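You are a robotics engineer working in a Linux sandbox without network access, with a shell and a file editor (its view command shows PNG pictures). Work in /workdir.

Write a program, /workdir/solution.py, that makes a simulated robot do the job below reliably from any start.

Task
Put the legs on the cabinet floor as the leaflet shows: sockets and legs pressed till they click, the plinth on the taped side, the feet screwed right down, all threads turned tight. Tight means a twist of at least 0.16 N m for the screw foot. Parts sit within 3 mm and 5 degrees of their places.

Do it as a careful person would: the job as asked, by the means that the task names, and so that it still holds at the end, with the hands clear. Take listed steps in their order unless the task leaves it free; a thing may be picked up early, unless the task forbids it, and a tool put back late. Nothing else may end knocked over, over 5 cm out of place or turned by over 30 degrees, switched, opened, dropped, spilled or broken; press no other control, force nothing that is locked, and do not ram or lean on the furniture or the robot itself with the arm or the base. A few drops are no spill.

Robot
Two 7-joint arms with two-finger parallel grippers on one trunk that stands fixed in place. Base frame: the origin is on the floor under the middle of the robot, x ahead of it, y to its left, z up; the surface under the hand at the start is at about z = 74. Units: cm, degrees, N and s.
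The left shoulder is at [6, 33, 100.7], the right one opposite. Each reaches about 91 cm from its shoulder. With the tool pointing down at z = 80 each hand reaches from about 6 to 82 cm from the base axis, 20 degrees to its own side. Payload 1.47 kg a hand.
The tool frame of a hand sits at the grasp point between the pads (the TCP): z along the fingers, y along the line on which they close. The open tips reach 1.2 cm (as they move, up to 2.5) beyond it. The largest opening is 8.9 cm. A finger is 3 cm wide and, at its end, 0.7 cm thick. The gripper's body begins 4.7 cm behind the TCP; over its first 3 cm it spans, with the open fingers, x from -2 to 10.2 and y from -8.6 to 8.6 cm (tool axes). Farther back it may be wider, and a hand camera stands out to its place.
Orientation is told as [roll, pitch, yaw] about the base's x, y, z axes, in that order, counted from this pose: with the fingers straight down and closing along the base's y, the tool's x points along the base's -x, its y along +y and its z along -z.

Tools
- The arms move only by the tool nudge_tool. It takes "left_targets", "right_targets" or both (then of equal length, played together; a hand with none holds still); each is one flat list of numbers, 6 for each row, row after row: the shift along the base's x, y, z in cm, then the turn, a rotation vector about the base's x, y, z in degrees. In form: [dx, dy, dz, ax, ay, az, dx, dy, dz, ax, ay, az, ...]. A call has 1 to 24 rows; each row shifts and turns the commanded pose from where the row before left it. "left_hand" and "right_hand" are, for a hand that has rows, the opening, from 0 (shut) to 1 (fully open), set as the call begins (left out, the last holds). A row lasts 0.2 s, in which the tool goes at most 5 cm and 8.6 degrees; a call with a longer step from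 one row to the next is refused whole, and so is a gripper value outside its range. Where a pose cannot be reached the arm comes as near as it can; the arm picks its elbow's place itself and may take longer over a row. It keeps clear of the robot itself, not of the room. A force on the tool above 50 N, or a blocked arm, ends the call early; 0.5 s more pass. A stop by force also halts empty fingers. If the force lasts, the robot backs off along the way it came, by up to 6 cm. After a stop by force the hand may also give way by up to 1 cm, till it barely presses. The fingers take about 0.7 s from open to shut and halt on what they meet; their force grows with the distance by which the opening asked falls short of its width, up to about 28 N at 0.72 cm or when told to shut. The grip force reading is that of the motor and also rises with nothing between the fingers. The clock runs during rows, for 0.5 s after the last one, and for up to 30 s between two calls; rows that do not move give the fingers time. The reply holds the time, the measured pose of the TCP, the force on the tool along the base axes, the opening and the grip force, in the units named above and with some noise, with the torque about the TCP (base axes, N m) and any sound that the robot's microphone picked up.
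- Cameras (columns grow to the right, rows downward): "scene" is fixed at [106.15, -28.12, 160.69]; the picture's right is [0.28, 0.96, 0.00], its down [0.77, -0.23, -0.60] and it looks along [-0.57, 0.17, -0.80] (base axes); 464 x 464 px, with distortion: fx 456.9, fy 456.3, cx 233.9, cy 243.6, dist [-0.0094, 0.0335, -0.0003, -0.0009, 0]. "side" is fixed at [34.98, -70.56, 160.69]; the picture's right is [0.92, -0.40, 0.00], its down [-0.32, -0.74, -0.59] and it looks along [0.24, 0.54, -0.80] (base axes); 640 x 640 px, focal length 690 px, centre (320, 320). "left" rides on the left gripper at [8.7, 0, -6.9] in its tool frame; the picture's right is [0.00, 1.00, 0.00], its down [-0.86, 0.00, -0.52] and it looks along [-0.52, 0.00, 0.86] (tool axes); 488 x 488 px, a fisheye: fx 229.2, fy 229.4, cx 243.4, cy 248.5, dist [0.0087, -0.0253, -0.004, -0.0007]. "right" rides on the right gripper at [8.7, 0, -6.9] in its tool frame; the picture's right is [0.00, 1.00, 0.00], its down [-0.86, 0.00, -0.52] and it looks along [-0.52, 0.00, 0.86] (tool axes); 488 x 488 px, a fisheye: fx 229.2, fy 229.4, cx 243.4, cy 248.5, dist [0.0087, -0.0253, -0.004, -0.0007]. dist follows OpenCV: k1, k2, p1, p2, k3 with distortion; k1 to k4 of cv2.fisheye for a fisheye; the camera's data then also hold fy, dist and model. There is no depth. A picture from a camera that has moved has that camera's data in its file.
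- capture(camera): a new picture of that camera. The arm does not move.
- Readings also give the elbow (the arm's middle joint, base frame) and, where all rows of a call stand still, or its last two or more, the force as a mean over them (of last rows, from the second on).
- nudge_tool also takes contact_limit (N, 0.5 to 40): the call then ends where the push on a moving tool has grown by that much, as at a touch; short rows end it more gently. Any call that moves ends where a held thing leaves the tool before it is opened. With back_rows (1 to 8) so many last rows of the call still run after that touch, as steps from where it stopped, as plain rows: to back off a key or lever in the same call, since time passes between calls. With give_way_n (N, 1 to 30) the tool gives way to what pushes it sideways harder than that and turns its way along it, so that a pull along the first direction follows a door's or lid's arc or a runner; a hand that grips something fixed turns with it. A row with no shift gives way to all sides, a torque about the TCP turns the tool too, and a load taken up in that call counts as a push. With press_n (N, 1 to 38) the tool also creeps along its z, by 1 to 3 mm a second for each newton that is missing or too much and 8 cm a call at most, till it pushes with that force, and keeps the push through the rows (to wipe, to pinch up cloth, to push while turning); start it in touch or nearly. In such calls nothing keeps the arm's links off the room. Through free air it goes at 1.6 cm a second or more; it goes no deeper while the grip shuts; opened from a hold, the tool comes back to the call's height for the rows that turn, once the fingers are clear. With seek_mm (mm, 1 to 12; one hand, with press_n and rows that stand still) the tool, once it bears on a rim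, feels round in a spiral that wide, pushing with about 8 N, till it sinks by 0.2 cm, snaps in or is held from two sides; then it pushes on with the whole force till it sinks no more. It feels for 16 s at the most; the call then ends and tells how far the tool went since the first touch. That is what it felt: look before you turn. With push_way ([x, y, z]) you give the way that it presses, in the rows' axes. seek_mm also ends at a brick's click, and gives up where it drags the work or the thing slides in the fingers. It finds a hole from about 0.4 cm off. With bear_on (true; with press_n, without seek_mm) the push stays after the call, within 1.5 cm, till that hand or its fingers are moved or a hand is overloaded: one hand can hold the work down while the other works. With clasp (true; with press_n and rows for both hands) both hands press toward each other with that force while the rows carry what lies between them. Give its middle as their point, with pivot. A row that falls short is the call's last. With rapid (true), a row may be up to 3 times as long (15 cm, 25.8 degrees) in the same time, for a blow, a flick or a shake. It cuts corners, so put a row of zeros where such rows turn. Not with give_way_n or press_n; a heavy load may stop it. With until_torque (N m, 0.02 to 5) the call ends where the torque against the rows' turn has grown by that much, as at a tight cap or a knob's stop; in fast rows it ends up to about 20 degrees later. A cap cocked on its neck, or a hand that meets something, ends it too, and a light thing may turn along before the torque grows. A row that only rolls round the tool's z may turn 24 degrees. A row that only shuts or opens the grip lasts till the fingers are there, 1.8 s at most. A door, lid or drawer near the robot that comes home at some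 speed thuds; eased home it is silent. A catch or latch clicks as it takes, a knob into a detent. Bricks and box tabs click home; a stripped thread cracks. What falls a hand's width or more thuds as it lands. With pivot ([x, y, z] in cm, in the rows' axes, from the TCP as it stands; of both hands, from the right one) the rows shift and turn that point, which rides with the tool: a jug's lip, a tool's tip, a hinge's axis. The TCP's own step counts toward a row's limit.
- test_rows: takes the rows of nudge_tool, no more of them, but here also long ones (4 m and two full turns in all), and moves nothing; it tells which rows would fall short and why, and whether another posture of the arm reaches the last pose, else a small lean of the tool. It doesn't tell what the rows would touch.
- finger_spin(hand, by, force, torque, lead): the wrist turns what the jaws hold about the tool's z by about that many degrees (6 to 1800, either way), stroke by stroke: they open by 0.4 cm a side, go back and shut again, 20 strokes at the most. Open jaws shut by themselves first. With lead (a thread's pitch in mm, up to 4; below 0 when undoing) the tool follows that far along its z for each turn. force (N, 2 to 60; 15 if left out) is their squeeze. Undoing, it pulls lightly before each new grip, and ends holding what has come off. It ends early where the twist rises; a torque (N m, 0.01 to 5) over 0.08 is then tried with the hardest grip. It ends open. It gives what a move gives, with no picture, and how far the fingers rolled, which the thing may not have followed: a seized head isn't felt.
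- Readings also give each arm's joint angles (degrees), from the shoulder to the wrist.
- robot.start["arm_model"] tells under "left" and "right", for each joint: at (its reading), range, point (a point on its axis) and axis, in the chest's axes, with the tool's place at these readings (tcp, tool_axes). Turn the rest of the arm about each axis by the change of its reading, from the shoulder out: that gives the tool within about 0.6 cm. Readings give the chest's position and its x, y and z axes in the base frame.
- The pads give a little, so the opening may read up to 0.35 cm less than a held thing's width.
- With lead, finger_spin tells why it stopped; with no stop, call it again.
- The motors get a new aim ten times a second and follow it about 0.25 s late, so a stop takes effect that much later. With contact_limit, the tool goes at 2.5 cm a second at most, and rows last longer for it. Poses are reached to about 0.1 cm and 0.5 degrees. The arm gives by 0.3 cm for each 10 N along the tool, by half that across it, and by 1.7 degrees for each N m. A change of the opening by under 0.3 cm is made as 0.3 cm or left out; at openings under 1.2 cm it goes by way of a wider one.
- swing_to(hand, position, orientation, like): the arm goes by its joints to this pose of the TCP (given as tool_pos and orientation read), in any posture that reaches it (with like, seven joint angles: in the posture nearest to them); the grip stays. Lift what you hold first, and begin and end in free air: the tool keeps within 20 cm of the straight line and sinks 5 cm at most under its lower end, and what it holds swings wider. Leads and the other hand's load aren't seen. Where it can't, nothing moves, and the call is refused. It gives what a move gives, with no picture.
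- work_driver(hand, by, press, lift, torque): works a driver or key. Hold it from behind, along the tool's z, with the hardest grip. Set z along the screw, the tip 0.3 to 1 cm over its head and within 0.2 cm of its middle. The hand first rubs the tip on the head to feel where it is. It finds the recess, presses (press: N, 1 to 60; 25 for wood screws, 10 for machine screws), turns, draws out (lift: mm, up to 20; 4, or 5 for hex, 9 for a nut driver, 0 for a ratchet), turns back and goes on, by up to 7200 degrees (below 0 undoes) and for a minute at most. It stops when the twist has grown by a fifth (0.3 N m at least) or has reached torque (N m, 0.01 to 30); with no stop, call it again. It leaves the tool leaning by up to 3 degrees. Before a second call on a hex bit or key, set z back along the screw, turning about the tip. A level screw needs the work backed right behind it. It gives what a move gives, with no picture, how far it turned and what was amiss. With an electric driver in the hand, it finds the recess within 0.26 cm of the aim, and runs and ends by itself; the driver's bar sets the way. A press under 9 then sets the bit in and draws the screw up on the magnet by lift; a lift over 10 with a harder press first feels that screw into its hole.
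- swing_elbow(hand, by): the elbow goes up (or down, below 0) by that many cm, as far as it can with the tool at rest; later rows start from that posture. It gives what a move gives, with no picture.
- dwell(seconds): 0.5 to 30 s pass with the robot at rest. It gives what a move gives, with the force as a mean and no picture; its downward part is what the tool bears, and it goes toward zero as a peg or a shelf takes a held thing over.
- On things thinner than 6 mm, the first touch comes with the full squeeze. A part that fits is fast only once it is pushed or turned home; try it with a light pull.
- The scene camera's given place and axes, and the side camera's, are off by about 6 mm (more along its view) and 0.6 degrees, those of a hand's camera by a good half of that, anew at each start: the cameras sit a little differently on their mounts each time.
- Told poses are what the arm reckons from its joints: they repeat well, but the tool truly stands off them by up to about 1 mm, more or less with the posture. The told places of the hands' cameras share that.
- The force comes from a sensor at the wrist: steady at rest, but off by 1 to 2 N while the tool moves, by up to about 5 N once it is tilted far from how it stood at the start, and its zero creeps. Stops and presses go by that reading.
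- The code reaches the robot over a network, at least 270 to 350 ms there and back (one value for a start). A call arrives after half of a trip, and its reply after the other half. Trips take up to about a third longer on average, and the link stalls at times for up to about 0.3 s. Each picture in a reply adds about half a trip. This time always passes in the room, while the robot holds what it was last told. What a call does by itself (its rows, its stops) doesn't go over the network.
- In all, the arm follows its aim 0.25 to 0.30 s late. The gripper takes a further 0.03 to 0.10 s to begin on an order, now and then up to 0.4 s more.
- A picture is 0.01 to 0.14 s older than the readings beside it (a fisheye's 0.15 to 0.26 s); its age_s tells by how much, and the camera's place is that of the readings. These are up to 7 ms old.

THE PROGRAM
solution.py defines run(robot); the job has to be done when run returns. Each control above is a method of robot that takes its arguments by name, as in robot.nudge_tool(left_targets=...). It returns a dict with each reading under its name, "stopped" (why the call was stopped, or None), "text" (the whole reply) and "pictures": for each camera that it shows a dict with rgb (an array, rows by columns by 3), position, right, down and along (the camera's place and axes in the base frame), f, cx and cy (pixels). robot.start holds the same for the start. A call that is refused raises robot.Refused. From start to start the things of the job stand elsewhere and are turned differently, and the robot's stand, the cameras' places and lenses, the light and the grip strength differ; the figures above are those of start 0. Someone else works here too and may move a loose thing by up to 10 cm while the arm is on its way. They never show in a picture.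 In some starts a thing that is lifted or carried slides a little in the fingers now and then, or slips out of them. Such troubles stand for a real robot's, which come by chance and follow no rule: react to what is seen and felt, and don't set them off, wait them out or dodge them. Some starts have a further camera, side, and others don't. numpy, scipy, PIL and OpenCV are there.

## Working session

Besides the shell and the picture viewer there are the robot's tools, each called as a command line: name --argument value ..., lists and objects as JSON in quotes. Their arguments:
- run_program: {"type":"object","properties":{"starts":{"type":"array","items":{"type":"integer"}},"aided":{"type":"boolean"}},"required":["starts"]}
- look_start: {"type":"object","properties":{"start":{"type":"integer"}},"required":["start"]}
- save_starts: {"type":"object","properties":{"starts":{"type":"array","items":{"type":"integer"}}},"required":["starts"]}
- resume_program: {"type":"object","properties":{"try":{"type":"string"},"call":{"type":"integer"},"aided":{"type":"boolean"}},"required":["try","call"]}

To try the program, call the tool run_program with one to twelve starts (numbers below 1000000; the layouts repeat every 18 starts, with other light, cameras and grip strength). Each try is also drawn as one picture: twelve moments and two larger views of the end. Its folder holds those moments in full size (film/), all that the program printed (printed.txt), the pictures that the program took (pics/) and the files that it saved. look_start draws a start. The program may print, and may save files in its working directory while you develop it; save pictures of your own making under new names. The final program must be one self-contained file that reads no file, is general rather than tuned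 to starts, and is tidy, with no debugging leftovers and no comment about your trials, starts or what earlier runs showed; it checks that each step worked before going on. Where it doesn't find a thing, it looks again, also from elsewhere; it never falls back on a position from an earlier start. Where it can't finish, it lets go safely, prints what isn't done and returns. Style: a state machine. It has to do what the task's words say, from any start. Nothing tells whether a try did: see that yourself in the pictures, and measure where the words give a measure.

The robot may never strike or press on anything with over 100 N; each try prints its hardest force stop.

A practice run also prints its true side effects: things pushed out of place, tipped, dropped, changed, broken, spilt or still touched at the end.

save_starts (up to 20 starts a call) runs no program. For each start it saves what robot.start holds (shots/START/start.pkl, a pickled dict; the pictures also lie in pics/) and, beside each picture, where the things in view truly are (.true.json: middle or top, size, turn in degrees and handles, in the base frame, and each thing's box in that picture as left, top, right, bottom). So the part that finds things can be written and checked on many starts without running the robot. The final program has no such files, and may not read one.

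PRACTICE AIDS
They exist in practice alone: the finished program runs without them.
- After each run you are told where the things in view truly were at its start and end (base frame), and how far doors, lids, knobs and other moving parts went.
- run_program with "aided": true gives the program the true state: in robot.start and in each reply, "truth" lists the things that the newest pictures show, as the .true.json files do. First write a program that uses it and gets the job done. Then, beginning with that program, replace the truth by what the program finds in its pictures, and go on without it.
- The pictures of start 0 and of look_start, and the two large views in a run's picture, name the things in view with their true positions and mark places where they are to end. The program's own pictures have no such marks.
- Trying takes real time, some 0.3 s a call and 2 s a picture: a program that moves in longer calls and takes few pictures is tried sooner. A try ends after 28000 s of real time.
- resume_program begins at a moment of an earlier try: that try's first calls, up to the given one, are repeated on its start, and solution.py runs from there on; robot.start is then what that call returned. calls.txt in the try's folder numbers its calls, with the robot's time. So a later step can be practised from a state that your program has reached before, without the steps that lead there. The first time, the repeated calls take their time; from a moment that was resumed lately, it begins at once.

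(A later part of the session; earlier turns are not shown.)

```bash
cd /workdir; cat dev/src/50_arms.py dev/src/60_planning.py dev/src/70_bench.py
```

```text
# --------------------------------------------------------------------------
# The arms
# --------------------------------------------------------------------------

WRIST_BACK, WRIST_SIDE, FULL_STRETCH = 24.7, 7.6, 64.9
MOST_ROWS = 24


class Trouble(Exception):
    """A step did not go as planned."""


def tool_pose(place, yaw, tilt=(0, 0, 0)):
    """The tool turned from straight down, first about the vertical and then by the tilt."""
    return pose_of(place, turn(np.asarray(tilt, float)) @ turn(Z * yaw) @ DOWNWARD)


def yaw_and_tilt(tool):
    tilt = tilt_of(-tool[:3, 2])
    return yaw_of(turn(-tilt) @ tool[:3, :3] @ DOWNWARD), tilt


class Arm:
    """One arm.  It keeps the commanded pose, from which the robot counts its rows."""

    def __init__(self, link, side):
        self.link, self.side = link, side
        self.outward = 1 if side == "left" else -1
        chest = pose_of(link.reply["chest position"], np.array(link.reply["chest axes"]).T)
        self.shoulder = carry(chest, link.robot.start["arm_model"][side]["point"][0])
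        self.aim = self.pose
        self.camera = Camera()

    def reading(self, name):
        return np.array(self.link.reply[f"{self.side}_{name}"], float)

    @property
    def pose(self):
        axes = Rotation.from_euler("xyz", self.reading("orientation"), degrees=True).as_matrix()
        return pose_of(self.reading("tool_pos"), axes @ DOWNWARD)

    @property
    def width(self):
        return float(self.reading("width"))

    def stretch(self, tools):
        """The distance from the shoulder to the wrist for these tool poses."""
        way = tools[..., :3, 3] - WRIST_BACK * tools[..., :3, 2] - self.shoulder
        along = (way * tools[..., :3, 2]).sum(axis=-1)
        across = np.sqrt(np.maximum((way ** 2).sum(axis=-1) - along ** 2, 0))
        return np.hypot(along, across - WRIST_SIDE)

    def bearing(self, tools):
        way = tools[..., :3, 3] - WRIST_BACK * tools[..., :3, 2] - self.shoulder
        return np.arctan2(way[..., 1], way[..., 0])

    def roll(self, tools):
        """About the last joint's angle: zero with the camera on the side away from the shoulder."""
        camera, up = tools[..., :3, 0], -tools[..., :3, 2]
        level = camera - camera[..., 2:] / np.maximum(1 + up[..., 2:], 1e-6) * (up + Z)
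        return wrap(np.arctan2(level[..., 1], level[..., 0]) - self.bearing(tools))

    def strain(self, tools):
        """How awkward these tool poses are for the arm; infinite for those that it cannot take."""
        stretch = np.maximum(self.stretch(tools), self.stretch(tools + np.outer(np.eye(4)[2], np.eye(4)[3]) * 4))
        lean = np.arccos(np.clip(-tools[..., 2, 2], -1, 1)) / DEG
        bearing, roll = self.bearing(tools), np.abs(self.roll(tools)) / DEG
        aside = np.abs(tools[..., 1, 2] * np.cos(bearing) - tools[..., 0, 2] * np.sin(bearing))
        strain = (lean / 25) ** 2 + (np.maximum(stretch - 60, 0) / 3) ** 2 + (roll / 150) ** 4 + (1.5 * aside) ** 2
        return np.where((stretch < FULL_STRETCH - 0.8) & (lean < 56) & (roll < 145 - 35 * aside), strain, np.inf)

    def within_reach(self, tool, margin=0.5):
        """The pose, drawn toward the shoulder as far as need be."""
        while self.stretch(tool) > FULL_STRETCH - margin:
            tool = shifted(tool, turn(Z * self.bearing(tool)) @ X * -0.2)
        return tool

    def rolled_pose(self, place, roll, lean=0.0):
        """The tool at a place with this roll, its body leaning toward the shoulder."""
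        bearing = self.bearing(tool_pose(place, 0))
        return tool_pose(place, bearing + math.pi + roll, turn(Z * bearing) @ Y * -lean)

    def regain_posture(self):
        """Swings the elbow up and outward, where the joints are far from their limits; the tool stays."""
        angles = Rotation.from_matrix(self.aim[:3, :3] @ DOWNWARD).as_euler("xyz", degrees=True)
        last = self.outward * self.roll(self.aim) / DEG + 20
        try:
            self.link.call("swing_to", hand=self.side, position=self.aim[:3, 3].tolist(), orientation=angles.tolist(),
                           like=[-75.0, 25.0, 50.0, 115.0, -20.0, 80.0, float(last)])
        except self.link.robot.Refused:
            return
        self.aim = self.pose

    def sweep(self, start, end, is_present=False):
        """Poses from start to end on a straight line, rolling the way that the wrist allows."""
        (yaw, tilt), (end_yaw, end_tilt) = yaw_and_tilt(start), yaw_and_tilt(end)
        roll = self.roll(start)
        if is_present:
            joint = self.outward * self.reading("joint angles")[6] * DEG
            roll = joint + wrap(roll - joint) if abs(roll) > 2 else roll
        spin = self.bearing(end) + self.roll(end) - self.bearing(start) - roll
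        shift = end[:3, 3] - start[:3, 3]
        angle = abs(spin) + np.linalg.norm(end_tilt - tilt)
        count = max(1, math.ceil(max(np.linalg.norm(shift) / 3.5, angle / (8 * DEG))))
        return [tool_pose(start[:3, 3] + shift * part, yaw + spin * part, tilt + (end_tilt - tilt) * part)
                for part in np.arange(1, count + 1) / count]

    def rows(self, poses):
        steps = zip([self.aim] + list(poses), poses)
        return [float(value) for start, end in steps
                for value in np.r_[end[:3, 3] - start[:3, 3], turn_between(start, end) / DEG]]

    def can_follow(self, poses):
        picks = np.unique(np.linspace(0, len(poses) - 1, MOST_ROWS).round().astype(int))
        try:
            reply = self.link.call("test_rows", **{self.side + "_targets": self.rows([poses[i] for i in picks])})
        except self.link.robot.Refused:
            return False
        return "fall short" not in reply["text"]

    def nudge(self, poses, width=None, **options):
        """One call of rows.  Tells why it stopped, or None."""
        options[self.side + "_targets"] = self.rows(poses)
        if width is not None:
            options[self.side + "_hand"] = min(1.0, width / WIDEST)
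        reply = self.link.call("nudge_tool", **options)
        stop = reply["stopped"] or ("out of reach" if "out of reach" in reply["text"] else None)
        self.aim = self.pose if stop else poses[-1]
        return stop

    def follow(self, poses, width=None):
        """Goes through the poses in free air."""
        for first in range(0, len(poses), MOST_ROWS):
            stop = self.nudge(poses[first:first + MOST_ROWS], width if first == 0 else None)
            if stop:
                raise Trouble(f"the {self.side} arm stopped: {stop}")

    def line(self, shift, step):
        count = max(1, math.ceil(np.linalg.norm(shift) / step))
        return [shifted(self.aim, shift * (row + 1) / count) for row in range(count)]

    def picture(self, screens):
        """A view taken at rest; the own gripper and the screens hide part of it."""
        self.link.call("dwell", seconds=0.5)
        return self.view_of(self.link.call("capture", camera=self.side), screens)

    def view_of(self, reply, screens):
        own = [shape.at(self.pose) for shape in finger_shapes(self.width) + PALM]
        return View(reply["pictures"][self.side], self.camera, own + screens)

    @property
    def shapes(self):
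        return [shape.at(self.pose) for shape in finger_shapes(self.width) + PALM + WRIST]

    def set_width(self, width):
        self.nudge([self.aim] * 3, width)

    def touch_down(self, depth, force, step=0.4):
        """Lowers the tool by the depth at most.  Tells whether it touched something."""
        step = max(step, depth / MOST_ROWS + 1e-6)
        return self.nudge(self.line(-Z * depth, step), contact_limit=force) is not None


class Link:
    """The robot's controls, with its latest readings and the clicks that it has heard."""

    def __init__(self, robot):
        self.robot = robot
        self.reply = robot.start
        self.clicks = 0

    def call(self, control, **arguments):
        reply = getattr(self.robot, control)(**arguments)
        if "left_tool_pos" in reply:
            self.reply = reply
        self.clicks += "snap" in str(reply.get("heard"))
        return reply
# --------------------------------------------------------------------------
# Grasps and ways
# --------------------------------------------------------------------------

HOVER = 5.0


@dataclass(eq=False)
class Grasp:
    """The tool's pose in a part's frame, the width that is held and the opening before and after."""
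    tool: np.ndarray
    width: float
    opening: float
    cost: float = 0.0

    @cached_property
    def fingers(self):
        return np.concatenate([finger_points(self.opening), finger_points(self.width)])


def side_grasp(width, play, lean, lowest, corner=None, yaw=0, cost=0.0):
    """A grasp across a part's axis, leaning about the closing line.

    The pads' lowest corner is at the height lowest and that far from the axis.
    With a lean above zero the camera is on the high side.
    """
    lean *= DEG
    axes, side = turn(Y * lean) @ DOWNWARD, math.copysign(1, lean)
    if corner is None:
        corner = max(0.7, 1.5 * math.cos(lean) - 1.3 * abs(math.sin(lean)))
    tips = np.array((side * corner, 0, lowest)) + 1.5 * side * axes[:, 0]
    tool = flat_pose(0, 0, 0, yaw * DEG) @ pose_of(tips - tip_length(width) * axes[:, 2], axes)
    return Grasp(tool, width, width + play, cost + (lean / (35 * DEG)) ** 2)


def end_grasp(depth, side):
    """A grasp on a leg's two end faces."""
    axes = np.array([-side * Y, side * Z, X]).T
    axes[:, 0] = np.cross(axes[:, 1], axes[:, 2])
    return Grasp(pose_of((depth - tip_length(LEG_HEIGHT), 0, LEG_HEIGHT / 2), axes), LEG_HEIGHT, WIDEST, 3 - depth)


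LEANS = (0, 10, 15, 20, 25, 30, 35, 40, -10, -20, -30, -40)
GRASPS = {
    SOCKET: [side_grasp(3.92, 1.9, lean, 0.65, yaw=yaw) for lean in LEANS for yaw in (0, 90)],
    LEG: [side_grasp(2.84, 2.2, lean, 4.6) for lean in LEANS]
    + [side_grasp(2.84, 2.2, lean, 4.2, 3 * math.cos(lean * DEG) - 1.15, cost=0.5) for lean in (-36, -42, -50, 45, 60)]
    + [side_grasp(2.84, 2.2, 90, 2.4, -1.1, cost=-4)]
    + [end_grasp(depth, side) for depth in (0.9, 0.45) for side in (1, -1)],
    FOOT: [side_grasp(4.76, 1.6, lean, lowest, cost=0.3 * lowest) for lean in LEANS + (50, -50) for lowest in (1.2, 1.95)],
    PLINTH: [side_grasp(1.52, 2.6, lean, 3.7, yaw=yaw) for lean in (0, 10, -10, 20, -20) for yaw in (0, 180)],
}
SYMMETRIES = {kind: np.array([flat_pose(0, 0, 0, index * 2 * math.pi / count) for index in range(count)])
              for kind, count in ((SOCKET, 2), (LEG, 36), (FOOT, 36), (PLINTH, 1))}


def obstacles_of(things):
    """The things' shapes, grown by how far the gripper is to keep off them, and the table."""
    margins = {PANEL: 0.0, BOARD: np.array((0.3, 0.3, 0)), LEAFLET: 1.2}
    return [TABLE] + [shape.grown(margins.get(thing.kind, 0.25)) for thing in things for shape in thing.shapes]


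def crowding(tools, grasp, obstacles):
    """A cost for each tool pose that brings the gripper near the obstacles; infinite if it would touch."""
    fingers = clearance(obstacles, carry_all(tools, grasp.fingers), 0.6)
    body = clearance(obstacles, carry_all(tools, body_points(grasp.opening)), 2.0)
    return np.where((fingers > 0.12) & (body > 0.6), 1.5 * (0.6 - fingers) + (2.0 - body), np.inf)


class Spot:
    """A place of a part, with the ways in which the arms could hold it there."""

    def __init__(self, part, obstacles, failures, site=None):
        self.part, self.obstacles, self.failures, self.site = part, obstacles, failures, site
        grasps = np.array([grasp.tool for grasp in GRASPS[part.kind]])
        self.tools = part.pose @ SYMMETRIES[part.kind][None] @ grasps[:, None]
        self.strains, self.holds = {}, {}

    def strain(self, arm):
        """The arm's strain for each grasp and turn, raised near the poses that have failed."""
        if arm not in self.strains:
            strain = arm.strain(self.tools)
            for failed in (tool for who, tool in self.failures if who is arm):
                likeness = (self.tools[..., :3, :3] * failed[:3, :3]).sum(axis=(-1, -2))
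                is_near = np.linalg.norm(self.tools[..., :3, 3] - failed[:3, 3], axis=-1) < 3
                strain = strain + 6 * is_near * ramp(likeness, 2.85, 3.0)
            self.strains[arm] = strain
        return self.strains[arm]

    def hold(self, arm, index):
        """The cost and the tool pose of the best turn of this grasp."""
        if (arm, index) not in self.holds:
            costs, tools = self.strain(arm)[index].copy(), self.tools[index]
            able, grasp = np.isfinite(costs), GRASPS[self.part.kind][index]
            if able.any():
                above = tools[able] + np.outer(np.eye(4)[2], np.eye(4)[3]) * HOVER
                costs[able] += np.maximum(crowding(tools[able], grasp, self.obstacles),
                                          crowding(above, grasp, self.obstacles))
            self.holds[arm, index] = costs.min(), tools[np.argmin(costs)]
        return self.holds[arm, index]


@dataclass(eq=False)
class Move:
    """One arm takes a part at one spot and leaves it at another."""
    cost: float
    arm: Arm = None
    grasp: Grasp = None
    start: Spot = None
    end: Spot = None
    pick: np.ndarray = None
    place: np.ndarray = None


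def cheapest_move(arms, start, end, limit=np.inf):
    grasps, best = GRASPS[start.part.kind], Move(limit)
    bounds = [(start.strain(arm)[index].min() + end.strain(arm)[index].min() + grasp.cost, arm, index)
              for arm in arms for index, grasp in enumerate(grasps)]
    for bound, arm, index in sorted(bounds, key=lambda entry: entry[0]):
        if bound >= best.cost:
            break
        cost, pick = start.hold(arm, index)
        if cost < best.cost:
            more, place = end.hold(arm, index)
            if cost + more + grasps[index].cost < best.cost:
                best = Move(cost + more + grasps[index].cost, arm, grasps[index], start, end, pick, place)
    return best if best.arm else Move(np.inf)


def cheapest_chain(arms, start, end, stops, extra=6.0):
    """The cost of getting a part from start to end, by way of a stop if that is better, and the first move."""
    first = cheapest_move(arms, start, end)
    total = first.cost
    for stop in stops if total > extra + 3 else ():
        second = cheapest_move(arms, stop, end, total - extra)
        if second.arm:
            move = cheapest_move(arms, start, stop, total - extra - second.cost)
            if move.arm:
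                total, first = move.cost + second.cost + extra, move
    return total, first


def route(arm, start, goal, obstacles, width, load=None, is_present=True):
    """Tool poses from start to goal: up, across as low as is free, and down.

    The load is the points of what the hand holds, in the tool's frame.
    """
    points = np.concatenate([finger_points(width), body_points(width)] + ([] if load is None else [load]))
    lowest = max(start[2, 3], goal[2, 3])
    for height in np.arange(lowest, max(lowest, 112) + 0.1, 1.5):
        for bulge in (0, 5, 10):
            up, over = (shifted(pose, Z * (height - pose[2, 3])) for pose in (start, goal))
            across = [up] + arm.sweep(up, over, is_present)
            bends = np.sin(np.linspace(0, math.pi, len(across))) * min(bulge, len(across) / 2)
            across = [arm.within_reach(shifted(pose, -X * bend)) for pose, bend in zip(across, bends)]
            ends = [min(1.2, clearance(obstacles, carry(pose, points)) - 0.05) for pose in (start, goal)]
            needs = np.full(len(across), 1.2)
            needs[[0, -1]] = ends
            if (clearance(obstacles, carry_all(np.array(across), points), 1.3) >= needs).all():
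                return paced([start] + across + [goal])
    raise Trouble(f"no free way for the {arm.side} arm")


def paced(poses):
    """The poses after the first, with more between them where a step is too long for a row."""
    rows = []
    for start, end in zip(poses, poses[1:]):
        shift, spin = end[:3, 3] - start[:3, 3], turn_between(start, end)
        count = math.ceil(max(np.linalg.norm(shift) / 3.6, np.linalg.norm(spin) / (8.3 * DEG)) - 1e-4)
        rows += [pose_of(start[:3, 3] + shift * part, turn(spin * part) @ start[:3, :3])
                 for part in np.arange(1, count + 1) / max(count, 1)]
    return rows or poses[-1:]
# --------------------------------------------------------------------------
# What is known about the bench
# --------------------------------------------------------------------------

ORDER = (SOCKET, LEG, PLINTH, FOOT)
THREAD_PITCH, THREAD_LENGTH = 0.2, 1.2


class Bench:
    """The things on the table: the panel with what is fitted to it, the loose parts and the rest."""

    def __init__(self):
        self.panel = self.leaflet = None
        self.boards = [None, None]
        self.loose = []
        self.fitted = {}
        self.tight = set()

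    @property
    def assembly(self):
        return [self.panel] + list(self.fitted.values())

    @property
    def things(self):
        return [thing for thing in self.assembly + [self.leaflet] + self.boards + self.loose if thing]

    def apart_from(self, *things):
        return [thing for thing in self.things if thing not in things]

    def open_sites(self, kind):
        return [site for site in range(len(SEATS[kind])) if (kind, site) not in self.fitted]

    def seat(self, kind, site):
        return self.panel.pose @ SEATS[kind][site]

    def rest_on(self, kind, site):
        """Where a part is left on its site; a foot stands on its thread until it is turned."""
        return shifted(self.seat(kind, site), Z * THREAD_LENGTH * (kind is FOOT))

    def move_panel(self, pose):
        motion = pose @ inverse(self.panel.pose)
        for thing in self.assembly:
            thing.pose = motion @ thing.pose

    def track_panel(self, views, reach=1.0):
        """Fits the assembly to the views.  Tells whether it is near where it was."""
        before = self.panel.pose
        others = shapes_of(self.apart_from(*self.assembly))
        if fit(self.assembly, views, others, ON_SURFACE, reach) > 0.55:
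            return True
        self.move_panel(before)
        return False

    def refind_panel(self, views):
        if self.track_panel(views):
            return True
        found = find_panel(views)
        if found:
            self.move_panel(found.pose)
        return bool(found) and self.track_panel(views)

    def take_stock(self, views):
        """Finds the loose parts and their boards anew."""
        self.loose = []
        known = self.assembly + [self.leaflet] * bool(self.leaflet)
        if self.open_sites(PLINTH):
            self.loose += filter(None, [find_plinth(views, shapes_of(known))])
        kinds = [kind for kind in (SOCKET, LEG, FOOT) if self.open_sites(kind)]
        self.loose += find_parts(views, self.panel, known + self.loose, kinds)
        self.boards = [find_board(slots, self.loose, board) for slots, board in zip(BOARD_SLOTS, self.boards)]
        for part in self.loose:
            if part.kind is SOCKET and is_in_slot(part):
                part.pose = flat_pose(*part.pose[:3, 3], yaw_of(self.boards[0].pose) + 90 * DEG)

    def missing(self):
        return [kind for kind in ORDER if sum(part.kind is kind for part in self.loose) < len(self.open_sites(kind))]

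    def stops(self, kind, obstacles, failures):
        """Free spots on the panel where a part can be set down to be taken anew."""
        stops = []
        for rest, place in itertools.product(STOP_RESTS.get(kind, ()), ((0, 0.5), (-4, 0.5), (4, 0.5), (0, 5), (0, -4))):
            for yaw in np.arange(0, 360, 20 if len(rest.yaws) > 1 else 360) * DEG:
                part = Thing(kind, self.panel.pose @ flat_pose(*place, 0, yaw) @ rest.pose)
                if clearance(obstacles, skin(part.shapes[:2], 1.5) + Z * 0.7) > 0.6:
                    stops.append(Spot(part, obstacles, failures))
        return stops

    def next_move(self, arms, kind, failures):
        """The move to make now, so that all parts of this kind get to their sites with the least strain."""
        parts, sites = [part for part in self.loose if part.kind is kind], self.open_sites(kind)
        costs, moves = np.zeros((len(parts), len(sites))), {}
        for row, part in enumerate(parts):
            obstacles = obstacles_of(self.apart_from(part))
            start, stops = Spot(part, obstacles, failures), self.stops(kind, obstacles, failures)
            for column, site in enumerate(sites):
                end = Spot(Thing(kind, self.rest_on(kind, site)), obstacles, failures, site)
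                costs[row, column], moves[row, column] = cheapest_chain(
                    arms, start, end, () if is_in_slot(part) and len(parts) > 1 else stops)
        pairs = [pair for pair in zip(*linear_sum_assignment(np.minimum(costs, 100))) if moves[pair].arm]
        return max((moves[pair] for pair in pairs), default=None,
                   key=lambda move: (not is_in_slot(move.start.part), move.cost))
```

```bash
cd /workdir; cat dev/x1.py dev/off.py dev/t2.py dev/build.sh dev/truth.py; cat dev/truth.txt | head -60
```

```text
import pickle
def run(robot):
    link = Link(robot)
    arms = [Arm(link, 'left'), Arm(link, 'right')]
    T = [t for t in robot.start['truth'] if 'panel' in t['name']][0]
    c = np.array(T['centre'])
    log = []
    def snap(arm, tag):
        link.call('dwell', seconds=0.5)
        r = link.call('capture', camera=arm.side)
        log.append(dict(tag=tag, side=arm.side, pic=r['pictures'][arm.side], tool=arm.pose, width=arm.width, truth=r.get('truth'), q=arm.reading('joint angles'), other=arms[arm.side=='left'].pose))
    def go(arm, pose):
        try:
            arm.follow(arm.sweep(arm.aim, pose, True))
        except Trouble as e:
            print(e, arm.reading('joint angles'))
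    def near(arm, p, z, lim=66):
        d = np.array(p[:2]) - arm.shoulder[:2]
        d *= min(1, lim / np.linalg.norm(d))
        return np.r_[arm.shoulder[:2] + d, z]
    for arm in arms:
        log.append(dict(tag='start', side=arm.side, pic=robot.start['pictures'][arm.side], tool=arm.pose, width=arm.width, truth=robot.start['truth'], other=arms[arm.side=='left'].pose))
    park = lambda arm: arm.rolled_pose((36, 46 * arm.outward, 100), -arm.outward * 120 * DEG)
    go(arms[1], park(arms[1]))
    for arm in arms:
        o = arm.outward
        go(arm, arm.rolled_pose(near(arm, c, 102), -o * 130 * DEG)); snap(arm, 'cal')
        go(arm, arm.rolled_pose(near(arm, c, 91), -o * 90 * DEG)); snap(arm, 'cal')
        go(arm, arm.rolled_pose(near(arm, c, 91), 0, 25 * DEG)); snap(arm, 'cal')
        go(arm, arm.rolled_pose(near(arm, c, 91), o * 120 * DEG)); snap(arm, 'cal')
        for dx, dy, roll in ((-8, 28, 120), (8, 30, 60), (8, 30, -60), (-8, 30, -120)):
            go(arm, arm.rolled_pose(near(arm, c + (dx, o * dy, 0), 97), o * roll * DEG)); snap(arm, 'zone')
        go(arm, park(arm))
    pickle.dump(log, open('views.pkl', 'wb'))
    print('clock', link.reply['clock'])
import sys,glob,pickle,numpy as np,cv2
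sys.path.insert(0,'/workdir/dev')
from sol import *
import sol
from truth import truth
class FakeArm0:
    def __init__(s,side): s.side=side; s.mount=np.eye(4); s.gains=np.ones(3)/140
def sets():
    return sorted((int(f.split('start')[1].split('/')[0]),f) for f in glob.glob('/workdir/runs/00[89]_start*/views.pkl'))
def views_of(f):
    L=pickle.load(open(f,'rb')); arms={s:Camera() for s in ('left','right')}
    V=[]
    for v in L:
        scr=[s.at(v['tool']) for s in finger_shapes(v['width'])+PALM]+[s.at(v['other']) for s in finger_shapes(8.9)+PALM+WRIST]
        w=View(v['pic'],arms[v['side']],scr); w.side=v["side"]; w.tag=v['tag']; w.tool=v['tool']; V.append(w)
    return V,arms
def sheet(ims,cols,size=None,out='/workdir/dev/v/a.png'):
    if size: ims=[cv2.resize(i,(size,size),interpolation=cv2.INTER_AREA) for i in ims]
    ims=list(ims)+[ims[0]*0]*(-len(ims)%cols)
    cv2.imwrite(out,np.vstack([np.hstack(ims[i:i+cols]) for i in range(0,len(ims),cols)])[...,::-1])
def true_panel(s):
    t=[t for t in truth(s) if 'panel' in t['name']][0]
    return flat_pose(t['centre'][0],t['centre'][1],75.8,t['yaw']*DEG)
def draw(v,things,others=(),z=1,box=None):
    im=(255*np.clip(v.rgb/2.0,0,1)**0.7).astype(np.uint8)
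    im=cv2.resize(im,None,fx=z,fy=z,interpolation=cv2.INTER_CUBIC)
    for t in things:
        oth=[s for o in things if o is not t for s in o.shapes]+list(others)
        for m in matches_of([t],[v],oth,0.2):
            ok=m.weights*(np.abs(m.misses())<1.2)>0.5
            for p,k in zip(m.pixels(),ok): cv2.circle(im,tuple(int(round(x*16)) for x in (p+0.5)*z-0.5),16 if z>1 else 10,(0,255,0) if k else (255,0,0),-1,cv2.LINE_AA,4)
    return im
def pr(p): return '(%.2f %.2f %.2f yaw %.1f tilt %.1f)'%(*p[:3,3],yaw_of(p)/DEG,np.linalg.norm(tilt_of(p[:3,2]))/DEG)
KINDS={k.name:k for k in (PANEL,SOCKET,LEG,FOOT,PLINTH,LEAFLET,BOARD)}
def loaded(s):
    V,cams=views_of(dict(sets())[s]); m,th=pickle.load(open('/workdir/dev/v/found.pkl','rb'))[s]
    for c,x in zip(cams.values(),m): c.mount=x
    return V,[Thing(KINDS[n],p) for n,p in th]
def true_parts(s):
    out=[]
    for t in truth(s):
        n=t['name'].split()[-1]
        if n in('socket','leg','foot') and t['tilt']==0:
            k=KINDS[n]; z={'socket':76.4,'leg':75.4,'foot':round(t['centre'][2]-1.6,1)}[n]
            out.append(Thing(k,flat_pose(*t['centre'][:2],z,t['yaw']*DEG)))
    return out
from off import *
import time
out={}
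for s,f in sets():
    V,cams=views_of(f); B=Bench()
    B.panel=P=find_panel(V[:2]); cal=[v for v in V if v.tag!='zone']
    calibrate(list(cams.values()),P,cal,[])
    B.leaflet=find_leaflet(cal,P); t=time.time()
    B.take_stock(V)
    T=truth(s); line=''
    for p in B.loose[1:]:
        c=carry(p.pose,{SOCKET:(0,0,0.85),LEG:(0,0,3.9),FOOT:(0,0,1.6)}[p.kind])
        tt=min((t for t in T if p.kind.name in t['name'].split()[-1]),key=lambda t:math.dist(t['centre'],c))
        e=c-tt['centre']; a=agreement([p],nearest_views(V,p.middle,6),shapes_of(B.apart_from(p)))
        if np.linalg.norm(e)>0.3 or tt['tilt'] or a<0.85: line+=' %s%.2f/%.2f'%(p.kind.name[0],np.linalg.norm(e),a)
        if np.linalg.norm(e)>0.4 or tt['tilt']: line+='<%.0f,%d>'%(yaw_of(p.pose@pose_of(axes=turn(Z*90*DEG)))/DEG-90,tt['yaw'])
    be=[min(math.dist(t['centre'][:2],b.pose[:2,3]) for t in T if t['name'] in('leg board','foot board')) for b in B.boards]
    print(s,'%.1fs'%(time.time()-t),len(B.loose),[k.name for k in B.missing()],np.round(be,2),line)
    out[s]=([c.mount for c in cams.values()],[(t.kind.name,t.pose) for t in B.things])
pickle.dump(out,open('/workdir/dev/v/found.pkl','wb'))
#!/bin/bash
# usage: dev/build.sh [extra files appended]
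cd /workdir
python - "$@" <<'P'
import sys,glob
fs=sorted(glob.glob('dev/src/*.py'))
open('dev/sol.py','w').write('\n\n\n'.join(open(f).read().strip('\n') for f in fs)+'\n')
if sys.argv[1:]!=['-n']:
    open('solution.py','w').write('\n\n\n'.join(open(f).read().strip('\n') for f in fs+sys.argv[1:])+'\n')
P
import json,glob,numpy as np
def truth(s):
    th={}
    for k in (s%18,s%18+18):
      for f in sorted(glob.glob(f'/workdir/shots/{k}/pics/*.true.json')):
        for t in json.load(open(f))['things']:
            th[(t['name'],tuple(round(v) for v in t['centre']))]=t
    return list(th.values())
=== start 0 ['left', 'right', 'scene', 'side']
   cabinet floor panel [55.1, -15.5, 74.9] [28.0, 27.0, 1.8] 86.0 0 {}
   cabinet leg [45.4, 8.5, 79.3] [2.9, 2.9, 7.8] -90.0 0 {}
   cabinet leg [52.8, 8.5, 79.3] [2.9, 2.9, 7.8] -90.0 0 {}
   cabinet leg [60.2, 8.5, 79.3] [2.9, 2.9, 7.8] -90.0 0 {}
   cabinet leg [75.1, 14.7, 75.4] [2.9, 2.9, 7.8] -6.0 90 {}
   foot board [56.5, -42.5, 76.1] [21.0, 30.0, 4.2] -90.0 0 {}
   leg board [56.5, 14.5, 75.2] [21.0, 30.0, 2.4] -90.0 0 {}
   leg socket [45.4, 19.3, 77.2] [5.8, 5.8, 3.9] -90.0 0 {}
   leg socket [52.8, 19.3, 77.2] [5.8, 5.8, 3.9] -90.0 0 {}
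   leg socket [60.2, 19.3, 77.2] [5.8, 5.8, 3.9] -90.0 0 {}
   leg socket [67.6, 19.3, 77.2] [5.8, 5.8, 3.9] -90.0 0 {}
   plinth board [56.5, -46.1, 79.8] [28.0, 7.2, 6.8] 0.0 0 {}
   screw foot [45.4, -36.3, 76.3] [4.8, 4.8, 3.2] -90.0 0 {}
   screw foot [52.8, -36.3, 76.3] [4.8, 4.8, 3.2] -90.0 0 {}
   screw foot [60.2, -36.3, 76.3] [4.8, 4.8, 3.2] -90.0 0 {}
   screw foot [67.6, -36.3, 76.3] [4.8, 4.8, 3.2] -90.0 0 {}
=== start 1 ['left', 'right', 'scene', 'side']
   cabinet floor panel [64.4, -1.8, 74.9] [28.0, 27.0, 1.8] -93.0 0 {}
   cabinet leg [56.0, 21.6, 79.3] [2.9, 2.9, 7.8] -95.0 0 {}
   cabinet leg [63.4, 21.0, 79.3] [2.9, 2.9, 7.8] -95.0 0 {}
   cabinet leg [70.7, 20.4, 79.3] [2.9, 2.9, 7.8] -95.0 0 {}
   cabinet leg [85.0, 22.0, 75.4] [2.9, 2.9, 7.8] 5.0 90 {}
   foot board [68.9, -31.9, 76.1] [21.0, 30.0, 4.2] -91.0 0 {}
   leg socket [56.9, 32.4, 77.2] [5.8, 5.8, 3.9] -95.0 0 {}
   leg socket [64.3, 31.8, 77.2] [5.8, 5.8, 3.9] -95.0 0 {}
   leg socket [71.6, 31.1, 77.2] [5.8, 5.8, 3.9] -95.0 0 {}
   leg socket [79.0, 30.5, 77.2] [5.8, 5.8, 3.9] -95.0 0 {}
   plinth board [68.9, -35.4, 79.8] [28.0, 7.2, 6.8] -1.0 0 {}
   screw foot [58.0, -25.4, 76.3] [4.8, 4.8, 3.2] -91.0 0 {}
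   screw foot [65.4, -25.6, 76.3] [4.8, 4.8, 3.2] -91.0 0 {}
   screw foot [72.8, -25.7, 76.3] [4.8, 4.8, 3.2] -91.0 0 {}
   screw foot [80.2, -25.9, 76.3] [4.8, 4.8, 3.2] -91.0 0 {}
=== start 2 ['left', 'right', 'scene', 'side']
   cabinet floor panel [62.5, -19.0, 74.9] [28.0, 27.0, 1.8] -90.0 0 {}
   cabinet leg [50.4, 3.5, 79.3] [2.9, 2.9, 7.8] -90.0 0 {}
   cabinet leg [57.8, 3.5, 79.3] [2.9, 2.9, 7.8] -90.0 0 {}
   cabinet leg [65.2, 3.5, 79.3] [2.9, 2.9, 7.8] -90.0 0 {}
   cabinet leg [80.7, -1.2, 75.4] [2.9, 2.9, 7.8] -15.0 90 {}
   foot board [61.9, -48.0, 76.1] [21.0, 30.0, 4.2] -79.0 0 {}
   leg board [61.5, 9.5, 75.2] [21.0, 30.0, 2.4] -90.0 0 {}
   leg socket [50.4, 14.3, 77.2] [5.8, 5.8, 3.9] -90.0 0 {}
   leg socket [57.8, 14.3, 77.2] [5.8, 5.8, 3.9] -90.0 0 {}
   leg socket [65.2, 14.3, 77.2] [5.8, 5.8, 3.9] -90.0 0 {}
   leg socket [72.6, 14.3, 77.2] [5.8, 5.8, 3.9] -90.0 0 {}
   plinth board [62.6, -51.5, 79.8] [28.0, 7.2, 6.8] 11.0 0 {}
   screw foot [49.9, -43.9, 76.3] [4.8, 4.8, 3.2] -79.0 0 {}
   screw foot [57.2, -42.6, 76.3] [4.8, 4.8, 3.2] -79.0 0 {}
   screw foot [64.4, -41.2, 76.3] [4.8, 4.8, 3.2] -79.0 0 {}
   screw foot [71.7, -39.9, 76.3] [4.8, 4.8, 3.2] -79.0 0 {}
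=== start 3 ['left', 'right', 'scene', 'side']
   cabinet floor panel [62.0, -13.0, 74.9] [28.0, 27.0, 1.8] -88.0 0 {}
   cabinet leg [50.4, 8.5, 79.3] [2.9, 2.9, 7.8] -90.0 0 {}
   cabinet leg [57.8, 8.5, 79.3] [2.9, 2.9, 7.8] -90.0 0 {}
   cabinet leg [65.2, 8.5, 79.3] [2.9, 2.9, 7.8] -90.0 0 {}
   cabinet leg [79.7, 12.1, 75.4] [2.9, 2.9, 7.8] 12.0 90 {}
   foot board [63.4, -42.3, 76.1] [21.0, 30.0, 4.2] -84.0 0 {}
   leg board [61.5, 14.5, 75.2] [21.0, 30.0, 2.4] -90.0 0 {}
   leg socket [50.4, 19.3, 77.2] [5.8, 5.8, 3.9] -90.0 0 {}
   leg socket [57.8, 19.3, 77.2] [5.8, 5.8, 3.9] -90.0 0 {}
```

View /workdir/start0/pics/000_scene.png

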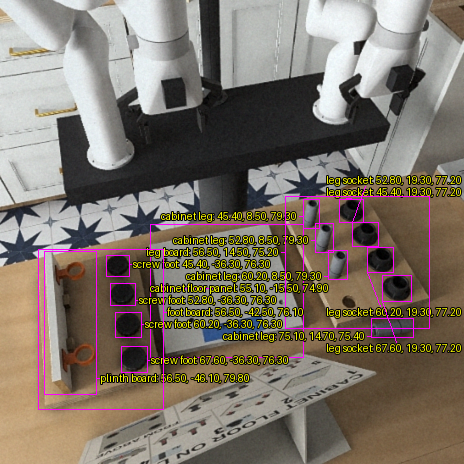

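```bash
cd /workdir; cat dev/base0.py; for f in dev/e3.py dev/e4.py; do echo "#### $f"; cat $f; done; ls runs; cat dev/lg.py dev/mont.py
```

```text
import math, time, pickle
import numpy as np
from scipy.spatial.transform import Rotation as Rot
R0 = np.diag([-1.0, 1.0, -1.0])
def rpy(r, p, y):
    return Rot.from_euler('xyz', [r, p, y], degrees=True).as_matrix() @ R0
class B:
    def __init__(s, robot):
        s.r = robot; s.last = robot.start; s.log = []; s.n=0
    def call(s, name, quiet=False, **kw):
        t = time.time()
        o = getattr(s.r, name)(**kw)
        if 'left_tool_pos' in o: s.last = o
        s.log.append((name, kw, {k: v for k, v in o.items() if k != 'pictures'}))
        s.n+=1
        if not quiet:
            print('---', s.n, name, {k: (v if not k.endswith('targets') else len(v)//6) for k, v in kw.items()}, 'real %.1f' % (time.time() - t), list(o.get('pictures', {})))
        return o
    def pose(s, h):
        return np.array(s.last[h + '_tool_pos'], float), rpy(*s.last[h + '_orientation'])
    def show(s, h):
        o=s.last
        print('   ', o['clock'], h, o[h+'_tool_pos'], o[h+'_orientation'], 'F', o[h+'_force'], 'T', o[h+'_torque'], 'w', o[h+'_width'], o[h+'_grasp_force'], 'q', o[h+'_joint angles'], 'stop', o['stopped'])
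        ex=[l for l in o['text'].split('\n') if not (l.startswith(('left_','right_','chest','clock')))]
        if ex: print('      ', ex)
    def go(s, h, p, R=None, step=4.0, ang=8.0, **kw):
        p0, Ra = s.pose(h)
        if R is None: R = Ra
        d = np.array(p, float) - p0
        w = np.degrees(Rot.from_matrix(R @ Ra.T).as_rotvec())
        n = max(1, math.ceil(max(np.linalg.norm(d) / step, np.linalg.norm(w) / ang)))
        row = list(np.r_[d, w] / n)
        while n > 0:
            k = min(n, 24); n -= k
            o = s.call('nudge_tool', **{h + '_targets': [float(x) for x in row] * k}, **kw)
            s.show(h)
            if o['stopped']: break
        return o
    def grip(s,h,v,n=4):
        o=s.call('nudge_tool', **{h + '_targets': [0.0]*6*n, h+'_hand':v}); s.show(h); return o
    def cap(s, c):
        return s.call('capture', camera=c)
    def save(s):
        pickle.dump(s.log, open('log.pkl', 'wb'))
def touch(b,h,dist,lim=3,step=0.25):
    n=min(24,math.ceil(dist/step))
    o=b.call('nudge_tool', **{h+'_targets':[0,0,-dist/n,0,0,0]*n}, contact_limit=lim); b.show(h); return o
def press(b,h,f,n=8,**kw):
    o=b.call('nudge_tool', **{h+'_targets':[0.0]*6*n}, press_n=f,**kw); b.show(h); return o
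def rel(b,h,d,**kw):
    p,R=b.pose(h); return b.go(h,p+np.array(d,float),R,**kw)
def tr(o,name):
    print('      T',[(t['centre'],t['yaw'],t['tilt']) for t in o.get('truth',[]) if name in t['name']])
class C:
    """tracked commanded pose"""
    def __init__(s,b,h): s.b=b; s.h=h; s.sync()
    def sync(s): s.p,s.R=s.b.pose(s.h)
    def go(s,p,R=None,step=4.0,ang=8.0,tail=0,**kw):
        if R is None: R=s.R
        d=np.array(p,float)-s.p; w=np.degrees(Rot.from_matrix(R@s.R.T).as_rotvec())
        n=max(1,math.ceil(max(np.linalg.norm(d)/step,np.linalg.norm(w)/ang)))
        rows=[list(map(float,np.r_[d,w]/n))]*n+[[0.0]*6]*tail
        while rows:
            o=s.b.call('nudge_tool',quiet=True,**{s.h+'_targets':sum(rows[:24],[])},**kw); rows=rows[24:]
        s.p=np.array(p,float); s.R=R
        pm,Rm=s.b.pose(s.h)
        print(s.b.n,'err',(pm-s.p).round(2),np.degrees(Rot.from_matrix(Rm@R.T).as_rotvec()).round(1),o['stopped'])
        return o
B.show=lambda s,h:None
_c=B.call
B.call=lambda s,name,quiet=True,**kw:_c(s,name,True,**kw)
#### dev/e3.py
def run(robot):
    b = B(robot); h='right'
    L=C(b,'left'); L.go([48,20,95],rpy(0,0,180))
    c=C(b,h); R=rpy(0,0,-135)
    c.go([45.4,-36.5,90],R)
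    for k in range(3): c.go([45.4,-36.5,90],R)
    for d in ([0,0,1],[0,0,0],[0.05,0,0],[0.1,0,0],[0.2,0,0],[0,0,0]): c.go(np.array([45.4,-36.5,90])+d,R)
    c.go([45.4,-36.5,90],R,tail=3)
    c.go([45.4,-36.5,79.0],R,step=2,right_hand=0.8); b.cap(h)
    b.grip(h,0,5); b.cap(h)
    c.go([45.4,-36.5,82.0],R,step=0.6)
    c.go([45.4,-36.5,92],R); c.go([48.3,-3.7,92],R); c.go([48.3,-3.7,88.8],R,step=1); b.cap(h)
    touch(b,h,3,3,0.125); b.cap(h)
    press(b,h,5,4)
    for k in range(3):
        o=b.call('finger_spin',hand=h,by=1800,lead=2.0,torque=0.25); print(o['text'][-600:]); tr(b.cap(h),'foot')
        if o['stopped']: break
    b.grip(h,0.9); rel(b,h,[0,0,5]); tr(b.cap(h),'foot')
    c.sync(); c.go([48.3,-3.7,92],R); c.go([48.3,-3.7,85.5],R,step=1.5); b.grip(h,0,5)
    c.go([44.3,-3.7,85.5],R,step=0.3); tr(b.cap(h),'panel')
    c.go([41.3,-3.7,85.5],R,step=0.3); tr(b.cap(h),'panel')
    b.grip(h,0.9); rel(b,h,[0,0,8]); tr(b.cap(h),'panel')
    b.save()
#### dev/e4.py
def lean(az,deg,yaw):
    return Rot.from_rotvec(np.radians(deg)*np.array([np.sin(np.radians(az)),-np.cos(np.radians(az)),0])).as_matrix()@rpy(0,0,yaw)
def run(robot):
    b = B(robot); h='left'
    r=C(b,'right'); r.go([45,-40,100],rpy(0,0,-90))
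    c=C(b,h); c.go([52,10,95],rpy(0,0,90)); R=rpy(0,0,170)
    c.go([45.4,19.3,90],R,left_hand=0.65); c.go([45.4,19.3,79.5],R,step=2); b.grip(h,0,5)
    c.go([45.4,19.3,82],R,step=0.6); c.go([45.4,19.3,90],R); tr(b.cap(h),'socket')
    c.go([48.55,-3.5,90],R); c.go([48.55,-3.5,80.6],R,step=2); touch(b,h,2,2,0.125)
    press(b,h,25,3,seek_mm=5); tr(b.cap(h),'socket')
    for k in range(3): b.call('nudge_tool',left_targets=[0,0,0.03,0,0,0]*2)
    b.grip(h,0.65); b.call('nudge_tool',left_targets=[0,0,4.9,0,0,0]*3); c.sync()
    c.go([45.4,8.5,92],R); c.go([45.4,8.5,83],R,step=2); b.grip(h,0,5)
    c.go([45.4,8.5,85],R,step=0.6); c.go([45.4,8.5,92],R)
    c.go([48.55,-3.45,92],R); c.go([48.55,-3.45,86.8],R,step=2); touch(b,h,2,2,0.125)
    press(b,h,12,3,seek_mm=5); tr(b.cap(h),'leg')
    b.grip(h,0.65); b.call('nudge_tool',left_targets=[0,0,4.9,0,0,0]*2); c.sync()
    c.go([48.3,-3.65,87.5],R,left_hand=0.0,tail=2); touch(b,h,2,2,0.125); press(b,h,38,12); tr(b.cap(h),'leg')
    b.call('nudge_tool',left_targets=[0,0,0.1,0,0,0]*2)
    b.call('nudge_tool',left_targets=[0,0,4.9,0,0,0]*2); c.sync()
    # lying leg, end to end
    R=lean(-6,25,174); t=R[:,2]; G=np.array([74.6,12.2,75.45])+[0.3,0,0.45]-t*0.6
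    c.go([62,12,95],R,left_hand=1.0); c.go(G+[0,0,8],R); b.cap(h); c.go(G+[0,0,3],R); b.cap(h); c.go(G,R,step=0.5,contact_limit=4); b.cap(h)
    b.grip(h,0,5); c.go(G+[0,0,4],R,step=0.8); c.go([66,12,95],R); tr(b.cap(h),'leg')
    R=lean(-36,25,144); c.go([57,-13,95],R); c.go([57,-13,79],R,step=3); touch(b,h,2,2,0.125); b.cap(h); b.grip(h,1.0); c.sync()
    c.go([57,-13,90],R); tr(b.cap(h),'leg'); b.call('dwell',seconds=4); tr(b.cap(h),'leg')
    for az,deg,yaw in ((-36,45,144),(10,45,190),(54,45,234),(54,-45,234),(-36,-45,144),(-126,45,54)):
        c.go([57,-8,96],lean(az,deg,yaw)); b.cap('scene')
    c.go([45,25,95],rpy(0,0,120),left_hand=0.0); c.go([45,27.5,78],rpy(0,0,180),step=3)
    c.go([45,23.5,78],step=0.2,contact_limit=15); tr(b.cap(h),'board'); c.sync(); c.go([45,27,79]); c.go([40,30,98])
    h='right'; R=rpy(0,0,-175); n=np.array([-np.sin(np.radians(5)),np.cos(np.radians(5)),0]); G=np.array([57.4,-45.2,82.7])-2.8*n
    r.go(G+[0,0,12],R,right_hand=0.5); b.cap(h); r.go(G+[0,0,5],R); b.cap(h); r.go(G,R,step=1); b.grip(h,0,5); b.cap(h)
    r.go(G+[0,0,3],R,step=0.6); r.go(G+[0,0,13],R); tr(b.cap(h),'plinth')
    r.go([50,-25,96],rpy(0,0,-270)); tr(b.cap(h),'plinth'); b.cap('side'); b.cap('scene')
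    b.save()
002_start9
003_start0
004_start6
005_start6
006_start6
008_start10
008_start4
009_start11
009_start17
009_start2
009_start32
009_start49
009_start5
009_start8
009_start9
import sys,pickle
L=pickle.load(open(sys.argv[1]+'/log.pkl','rb'))
a=int(sys.argv[2]) if len(sys.argv)>2 else 0; z=int(sys.argv[3]) if len(sys.argv)>3 else 10**6
for i,(n,kw,o) in enumerate(L,1):
    if not a<=i<=z: continue
    if 'clock' not in o: continue
    h='right' if ('right_targets' in kw or kw.get('hand')=='right') else 'left'
    ex=[l[:150] for l in o['text'].split('\n') if not l.startswith(('left_','right_','chest','clock','left joints','right joints','stopped in row'))]
    print(i,o['clock'],h[0],n[:6] if n!='nudge_tool' else '',' '.join(f'{k[:7]}={v}' for k,v in kw.items() if not k.endswith('targets') and k!='hand'),*o[h+'_tool_pos'],'|',*o[h+'_orientation'],'F',*o[h+'_force'],'w',o[h+'_width'],'STOP' if o['stopped'] else '',*ex)
import sys
from PIL import Image
def mont(files, out='dev/v/a.png', size=730, cols=2, gamma=0.75):
    rows=(len(files)+cols-1)//cols
    W=Image.new('RGB',(cols*size,rows*size))
    for i,f in enumerate(files):
        W.paste(Image.open(f).convert('RGB').resize((size,size),Image.BICUBIC).point(lambda v:255*(v/255)**gamma),((i%cols)*size,(i//cols)*size))
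    W.save(out)
if __name__=='__main__':
    mont(sys.argv[4:],sys.argv[1],int(sys.argv[2]),int(sys.argv[3]))
```

```bash
cd /workdir; ls runs/009_start2 runs/009_start2/film | head -40; head -30 runs/009_start2/calls.txt; cat runs/009_start2/printed.txt | head
```

```text
runs/009_start2:
calls.txt
film
film.png
pics
printed.txt
solution.py
views.pkl

runs/009_start2/film:
00_0s.png
01_6s.png
02_17s.png
03_22s.png
04_28s.png
05_42s.png
06_49s.png
07_60s.png
08_65s.png
09_71s.png
10_85s.png
11_88s.png
1 3.0 s nudge_tool
2 5.8 s nudge_tool
3 7.1 s dwell
4 7.4 s capture
5 9.8 s nudge_tool
6 11.1 s dwell
7 11.3 s capture
8 15.5 s nudge_tool
9 16.8 s dwell
10 17.2 s capture
11 22.1 s nudge_tool
12 23.4 s dwell
13 23.7 s capture
14 26.2 s nudge_tool
15 27.5 s dwell
16 27.8 s capture
17 30.2 s nudge_tool
18 31.5 s dwell
19 31.8 s capture
20 36.1 s nudge_tool
21 37.4 s dwell
22 37.7 s capture
23 40.6 s nudge_tool
24 41.9 s dwell
25 42.2 s capture
26 45.8 s nudge_tool
27 49.2 s nudge_tool
28 50.5 s dwell
29 50.8 s capture
30 53.0 s nudge_tool
clock 87.6
```

```bash
cd /workdir; python dev/lg.py runs/006_start6 8 48 | cut -c1-260; echo; python dev/lg.py runs/005_start6 14 30 | cut -c1-330
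```

```text
9 20.0 l   48.6 -3.46 90.11 | 0.0 0.0 170.1 F -0.4 0.3 -0.2 w 3.84 
10 22.0 l   48.58 -3.44 80.72 | 0.0 0.0 170.0 F -0.3 0.2 0.0 w 3.84 
11 24.3 l  contact=2 48.62 -3.44 80.1 | 0.0 0.0 170.0 F -0.2 0.1 0.4 w 3.84 STOP
12 31.2 l  press_n=25 seek_mm=5 48.29 -3.67 78.96 | 0.2 -0.2 169.0 F -0.4 -0.2 1.2 w 3.84 STOP the left tool went since the first touch: [-0.36, -0.16, -1.14] heard: snap
14 33.1 l   48.29 -3.67 78.96 | 0.2 -0.1 169.0 F -0.5 -0.1 0.4 w 3.84 
15 34.6 l   48.29 -3.67 78.96 | 0.2 -0.1 169.0 F 0.2 -0.2 -2.5 w 3.84 
16 35.9 l   48.28 -3.67 78.96 | 0.2 -0.1 169.0 F 0.7 -0.9 -5.0 w 3.84 
17 38.3 l  left_ha=0.65 48.28 -3.66 78.95 | 0.2 -0.1 169.0 F -0.4 0.2 0.1 w 5.72 
18 39.8 l   48.34 -3.65 93.77 | 0.2 -0.1 168.9 F -0.2 -0.1 0.2 w 5.72 
19 41.5 l   45.33 8.53 92.01 | 0.3 -0.1 169.8 F -0.5 0.2 0.1 w 5.72 
20 43.4 l   45.36 8.49 83.01 | 0.2 -0.2 169.9 F 0.0 0.1 0.1 w 5.72 
21 45.8 l  left_ha=0 45.32 8.5 83.02 | 0.1 0.2 169.9 F -0.5 0.0 0.2 w 2.81 
22 47.5 l   45.34 8.52 85.11 | 0.1 0.3 169.9 F -0.1 -0.1 -0.3 w 2.81 
23 48.8 l   45.35 8.53 92.05 | 0.0 0.2 169.9 F -0.4 0.1 -0.6 w 2.81 
24 51.4 l   48.51 -3.44 92.05 | 0.1 0.2 169.9 F 0.2 0.2 -0.2 w 2.81 
25 53.7 l   48.57 -3.47 86.86 | 0.1 0.2 169.9 F 0.1 -0.1 -0.1 w 2.81 
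26 56.1 l  contact=2 48.55 -3.48 86.23 | 0.1 0.3 169.9 F -0.4 0.2 0.3 w 2.81 STOP
27 61.6 l  press_n=12 seek_mm=5 48.32 -3.59 83.95 | 0.2 -0.7 170.0 F -0.7 0.3 1.0 w 2.81 STOP the left tool went since the first touch: [-0.24, -0.08, -2.27]
29 64.0 l  left_ha=0.65 48.32 -3.59 83.95 | 0.2 -0.6 170.0 F -0.3 0.3 0.0 w 5.8 
30 65.5 l   48.31 -3.63 93.82 | 0.2 -0.5 170.0 F -0.2 0.1 0.3 w 5.8 
31 67.2 l  left_ha=0.0 48.26 -3.61 87.4 | -0.1 -0.3 170.0 F -0.3 0.3 -0.2 w 0.0 
32 70.1 l  contact=2 48.29 -3.65 86.56 | -0.1 -0.2 170.0 F -0.1 0.3 0.7 w 0.0 STOP
33 73.5 l  press_n=38 48.48 -3.91 86.49 | 0.5 -0.2 170.0 F -11.6 9.2 38.0 w 0.0 
35 75.3 l   48.41 -3.78 86.44 | 0.1 0.0 169.9 F -11.7 9.6 34.9 w 0.0  heard: snap
36 76.6 l   48.28 -3.62 93.97 | 0.0 -0.1 169.9 F -0.2 0.1 -0.2 w 0.0 
37 78.8 l  left_ha=1.0 62.02 11.94 95.06 | 0.0 24.8 174.0 F -1.2 0.5 0.3 w 8.88 
38 80.7 l   74.74 12.17 84.52 | 0.1 24.8 174.1 F -0.8 0.6 0.8 w 8.88 
40 82.5 l   74.75 12.24 79.47 | 0.1 24.9 174.2 F -0.7 0.5 0.1 w 8.88 
42 85.2 l  contact=4 74.7 12.23 76.51 | 0.0 24.9 174.1 F -0.9 0.7 0.5 w 8.88 
44 87.8 l  left_ha=0 74.68 12.25 76.49 | 0.0 24.9 174.1 F -1.0 0.8 0.3 w 7.8 
45 89.8 l   74.67 12.23 80.43 | 0.0 24.8 174.1 F -1.1 0.6 0.0 w 7.8 
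46 91.9 l   66.04 11.99 95.0 | 0.0 24.9 174.1 F -0.9 0.7 -0.1 w 7.8 
48 94.8 l   56.94 -13.11 95.03 | 0.3 25.1 144.1 F -0.8 0.8 0.0 w 7.8 

15 161.4 r  right_h=0 45.43 -36.51 79.06 | -0.1 -0.1 -134.9 F 0.5 0.1 0.2 w 4.76 
17 163.9 r   45.38 -36.52 82.06 | -0.1 -0.1 -134.9 F 0.1 0.0 -0.4 w 4.76 
18 165.4 r   45.34 -36.53 92.02 | -0.1 -0.1 -134.9 F 0.3 -0.1 -0.1 w 4.76 
19 168.2 r   48.32 -3.74 92.06 | -0.1 -0.1 -134.9 F 0.5 0.3 0.0 w 4.76 
20 169.9 r   48.25 -3.81 88.87 | -0.1 -0.1 -134.8 F 0.2 0.1 -0.4 w 4.76 
22 173.2 r  contact=3 48.27 -3.71 87.89 | -0.1 -0.1 -134.8 F 0.1 0.4 0.4 w 4.76 STOP
24 175.5 r  press_n=5 48.29 -3.7 87.89 | -0.2 -0.1 -134.8 F -1.9 -0.3 5.6 w 4.76 
25 242.2 r finger by=1800 lead=2.0 torque=0.25 48.27 -3.66 87.41 | 0.2 0.0 36.2 F 0.0 -0.1 0.0 w 7.04  fingers rolled: 1100.0 strokes: 7
27 306.3 r finger by=1800 lead=2.0 torque=0.25 48.24 -3.76 87.0 | 0.3 -0.2 56.2 F 0.7 0.1 0.1 w 7.04  fingers rolled: 880.0 strokes: 6
29 341.1 r finger by=1800 lead=2.0 torque=0.25 48.28 -3.76 86.97 | 0.2 0.3 -136.6 F 0.4 0.2 0.2 w 7.0 STOP fingers rolled: 182.0 strokes: 4 stopped: the twist at the wrist rose to the torque asked for
```

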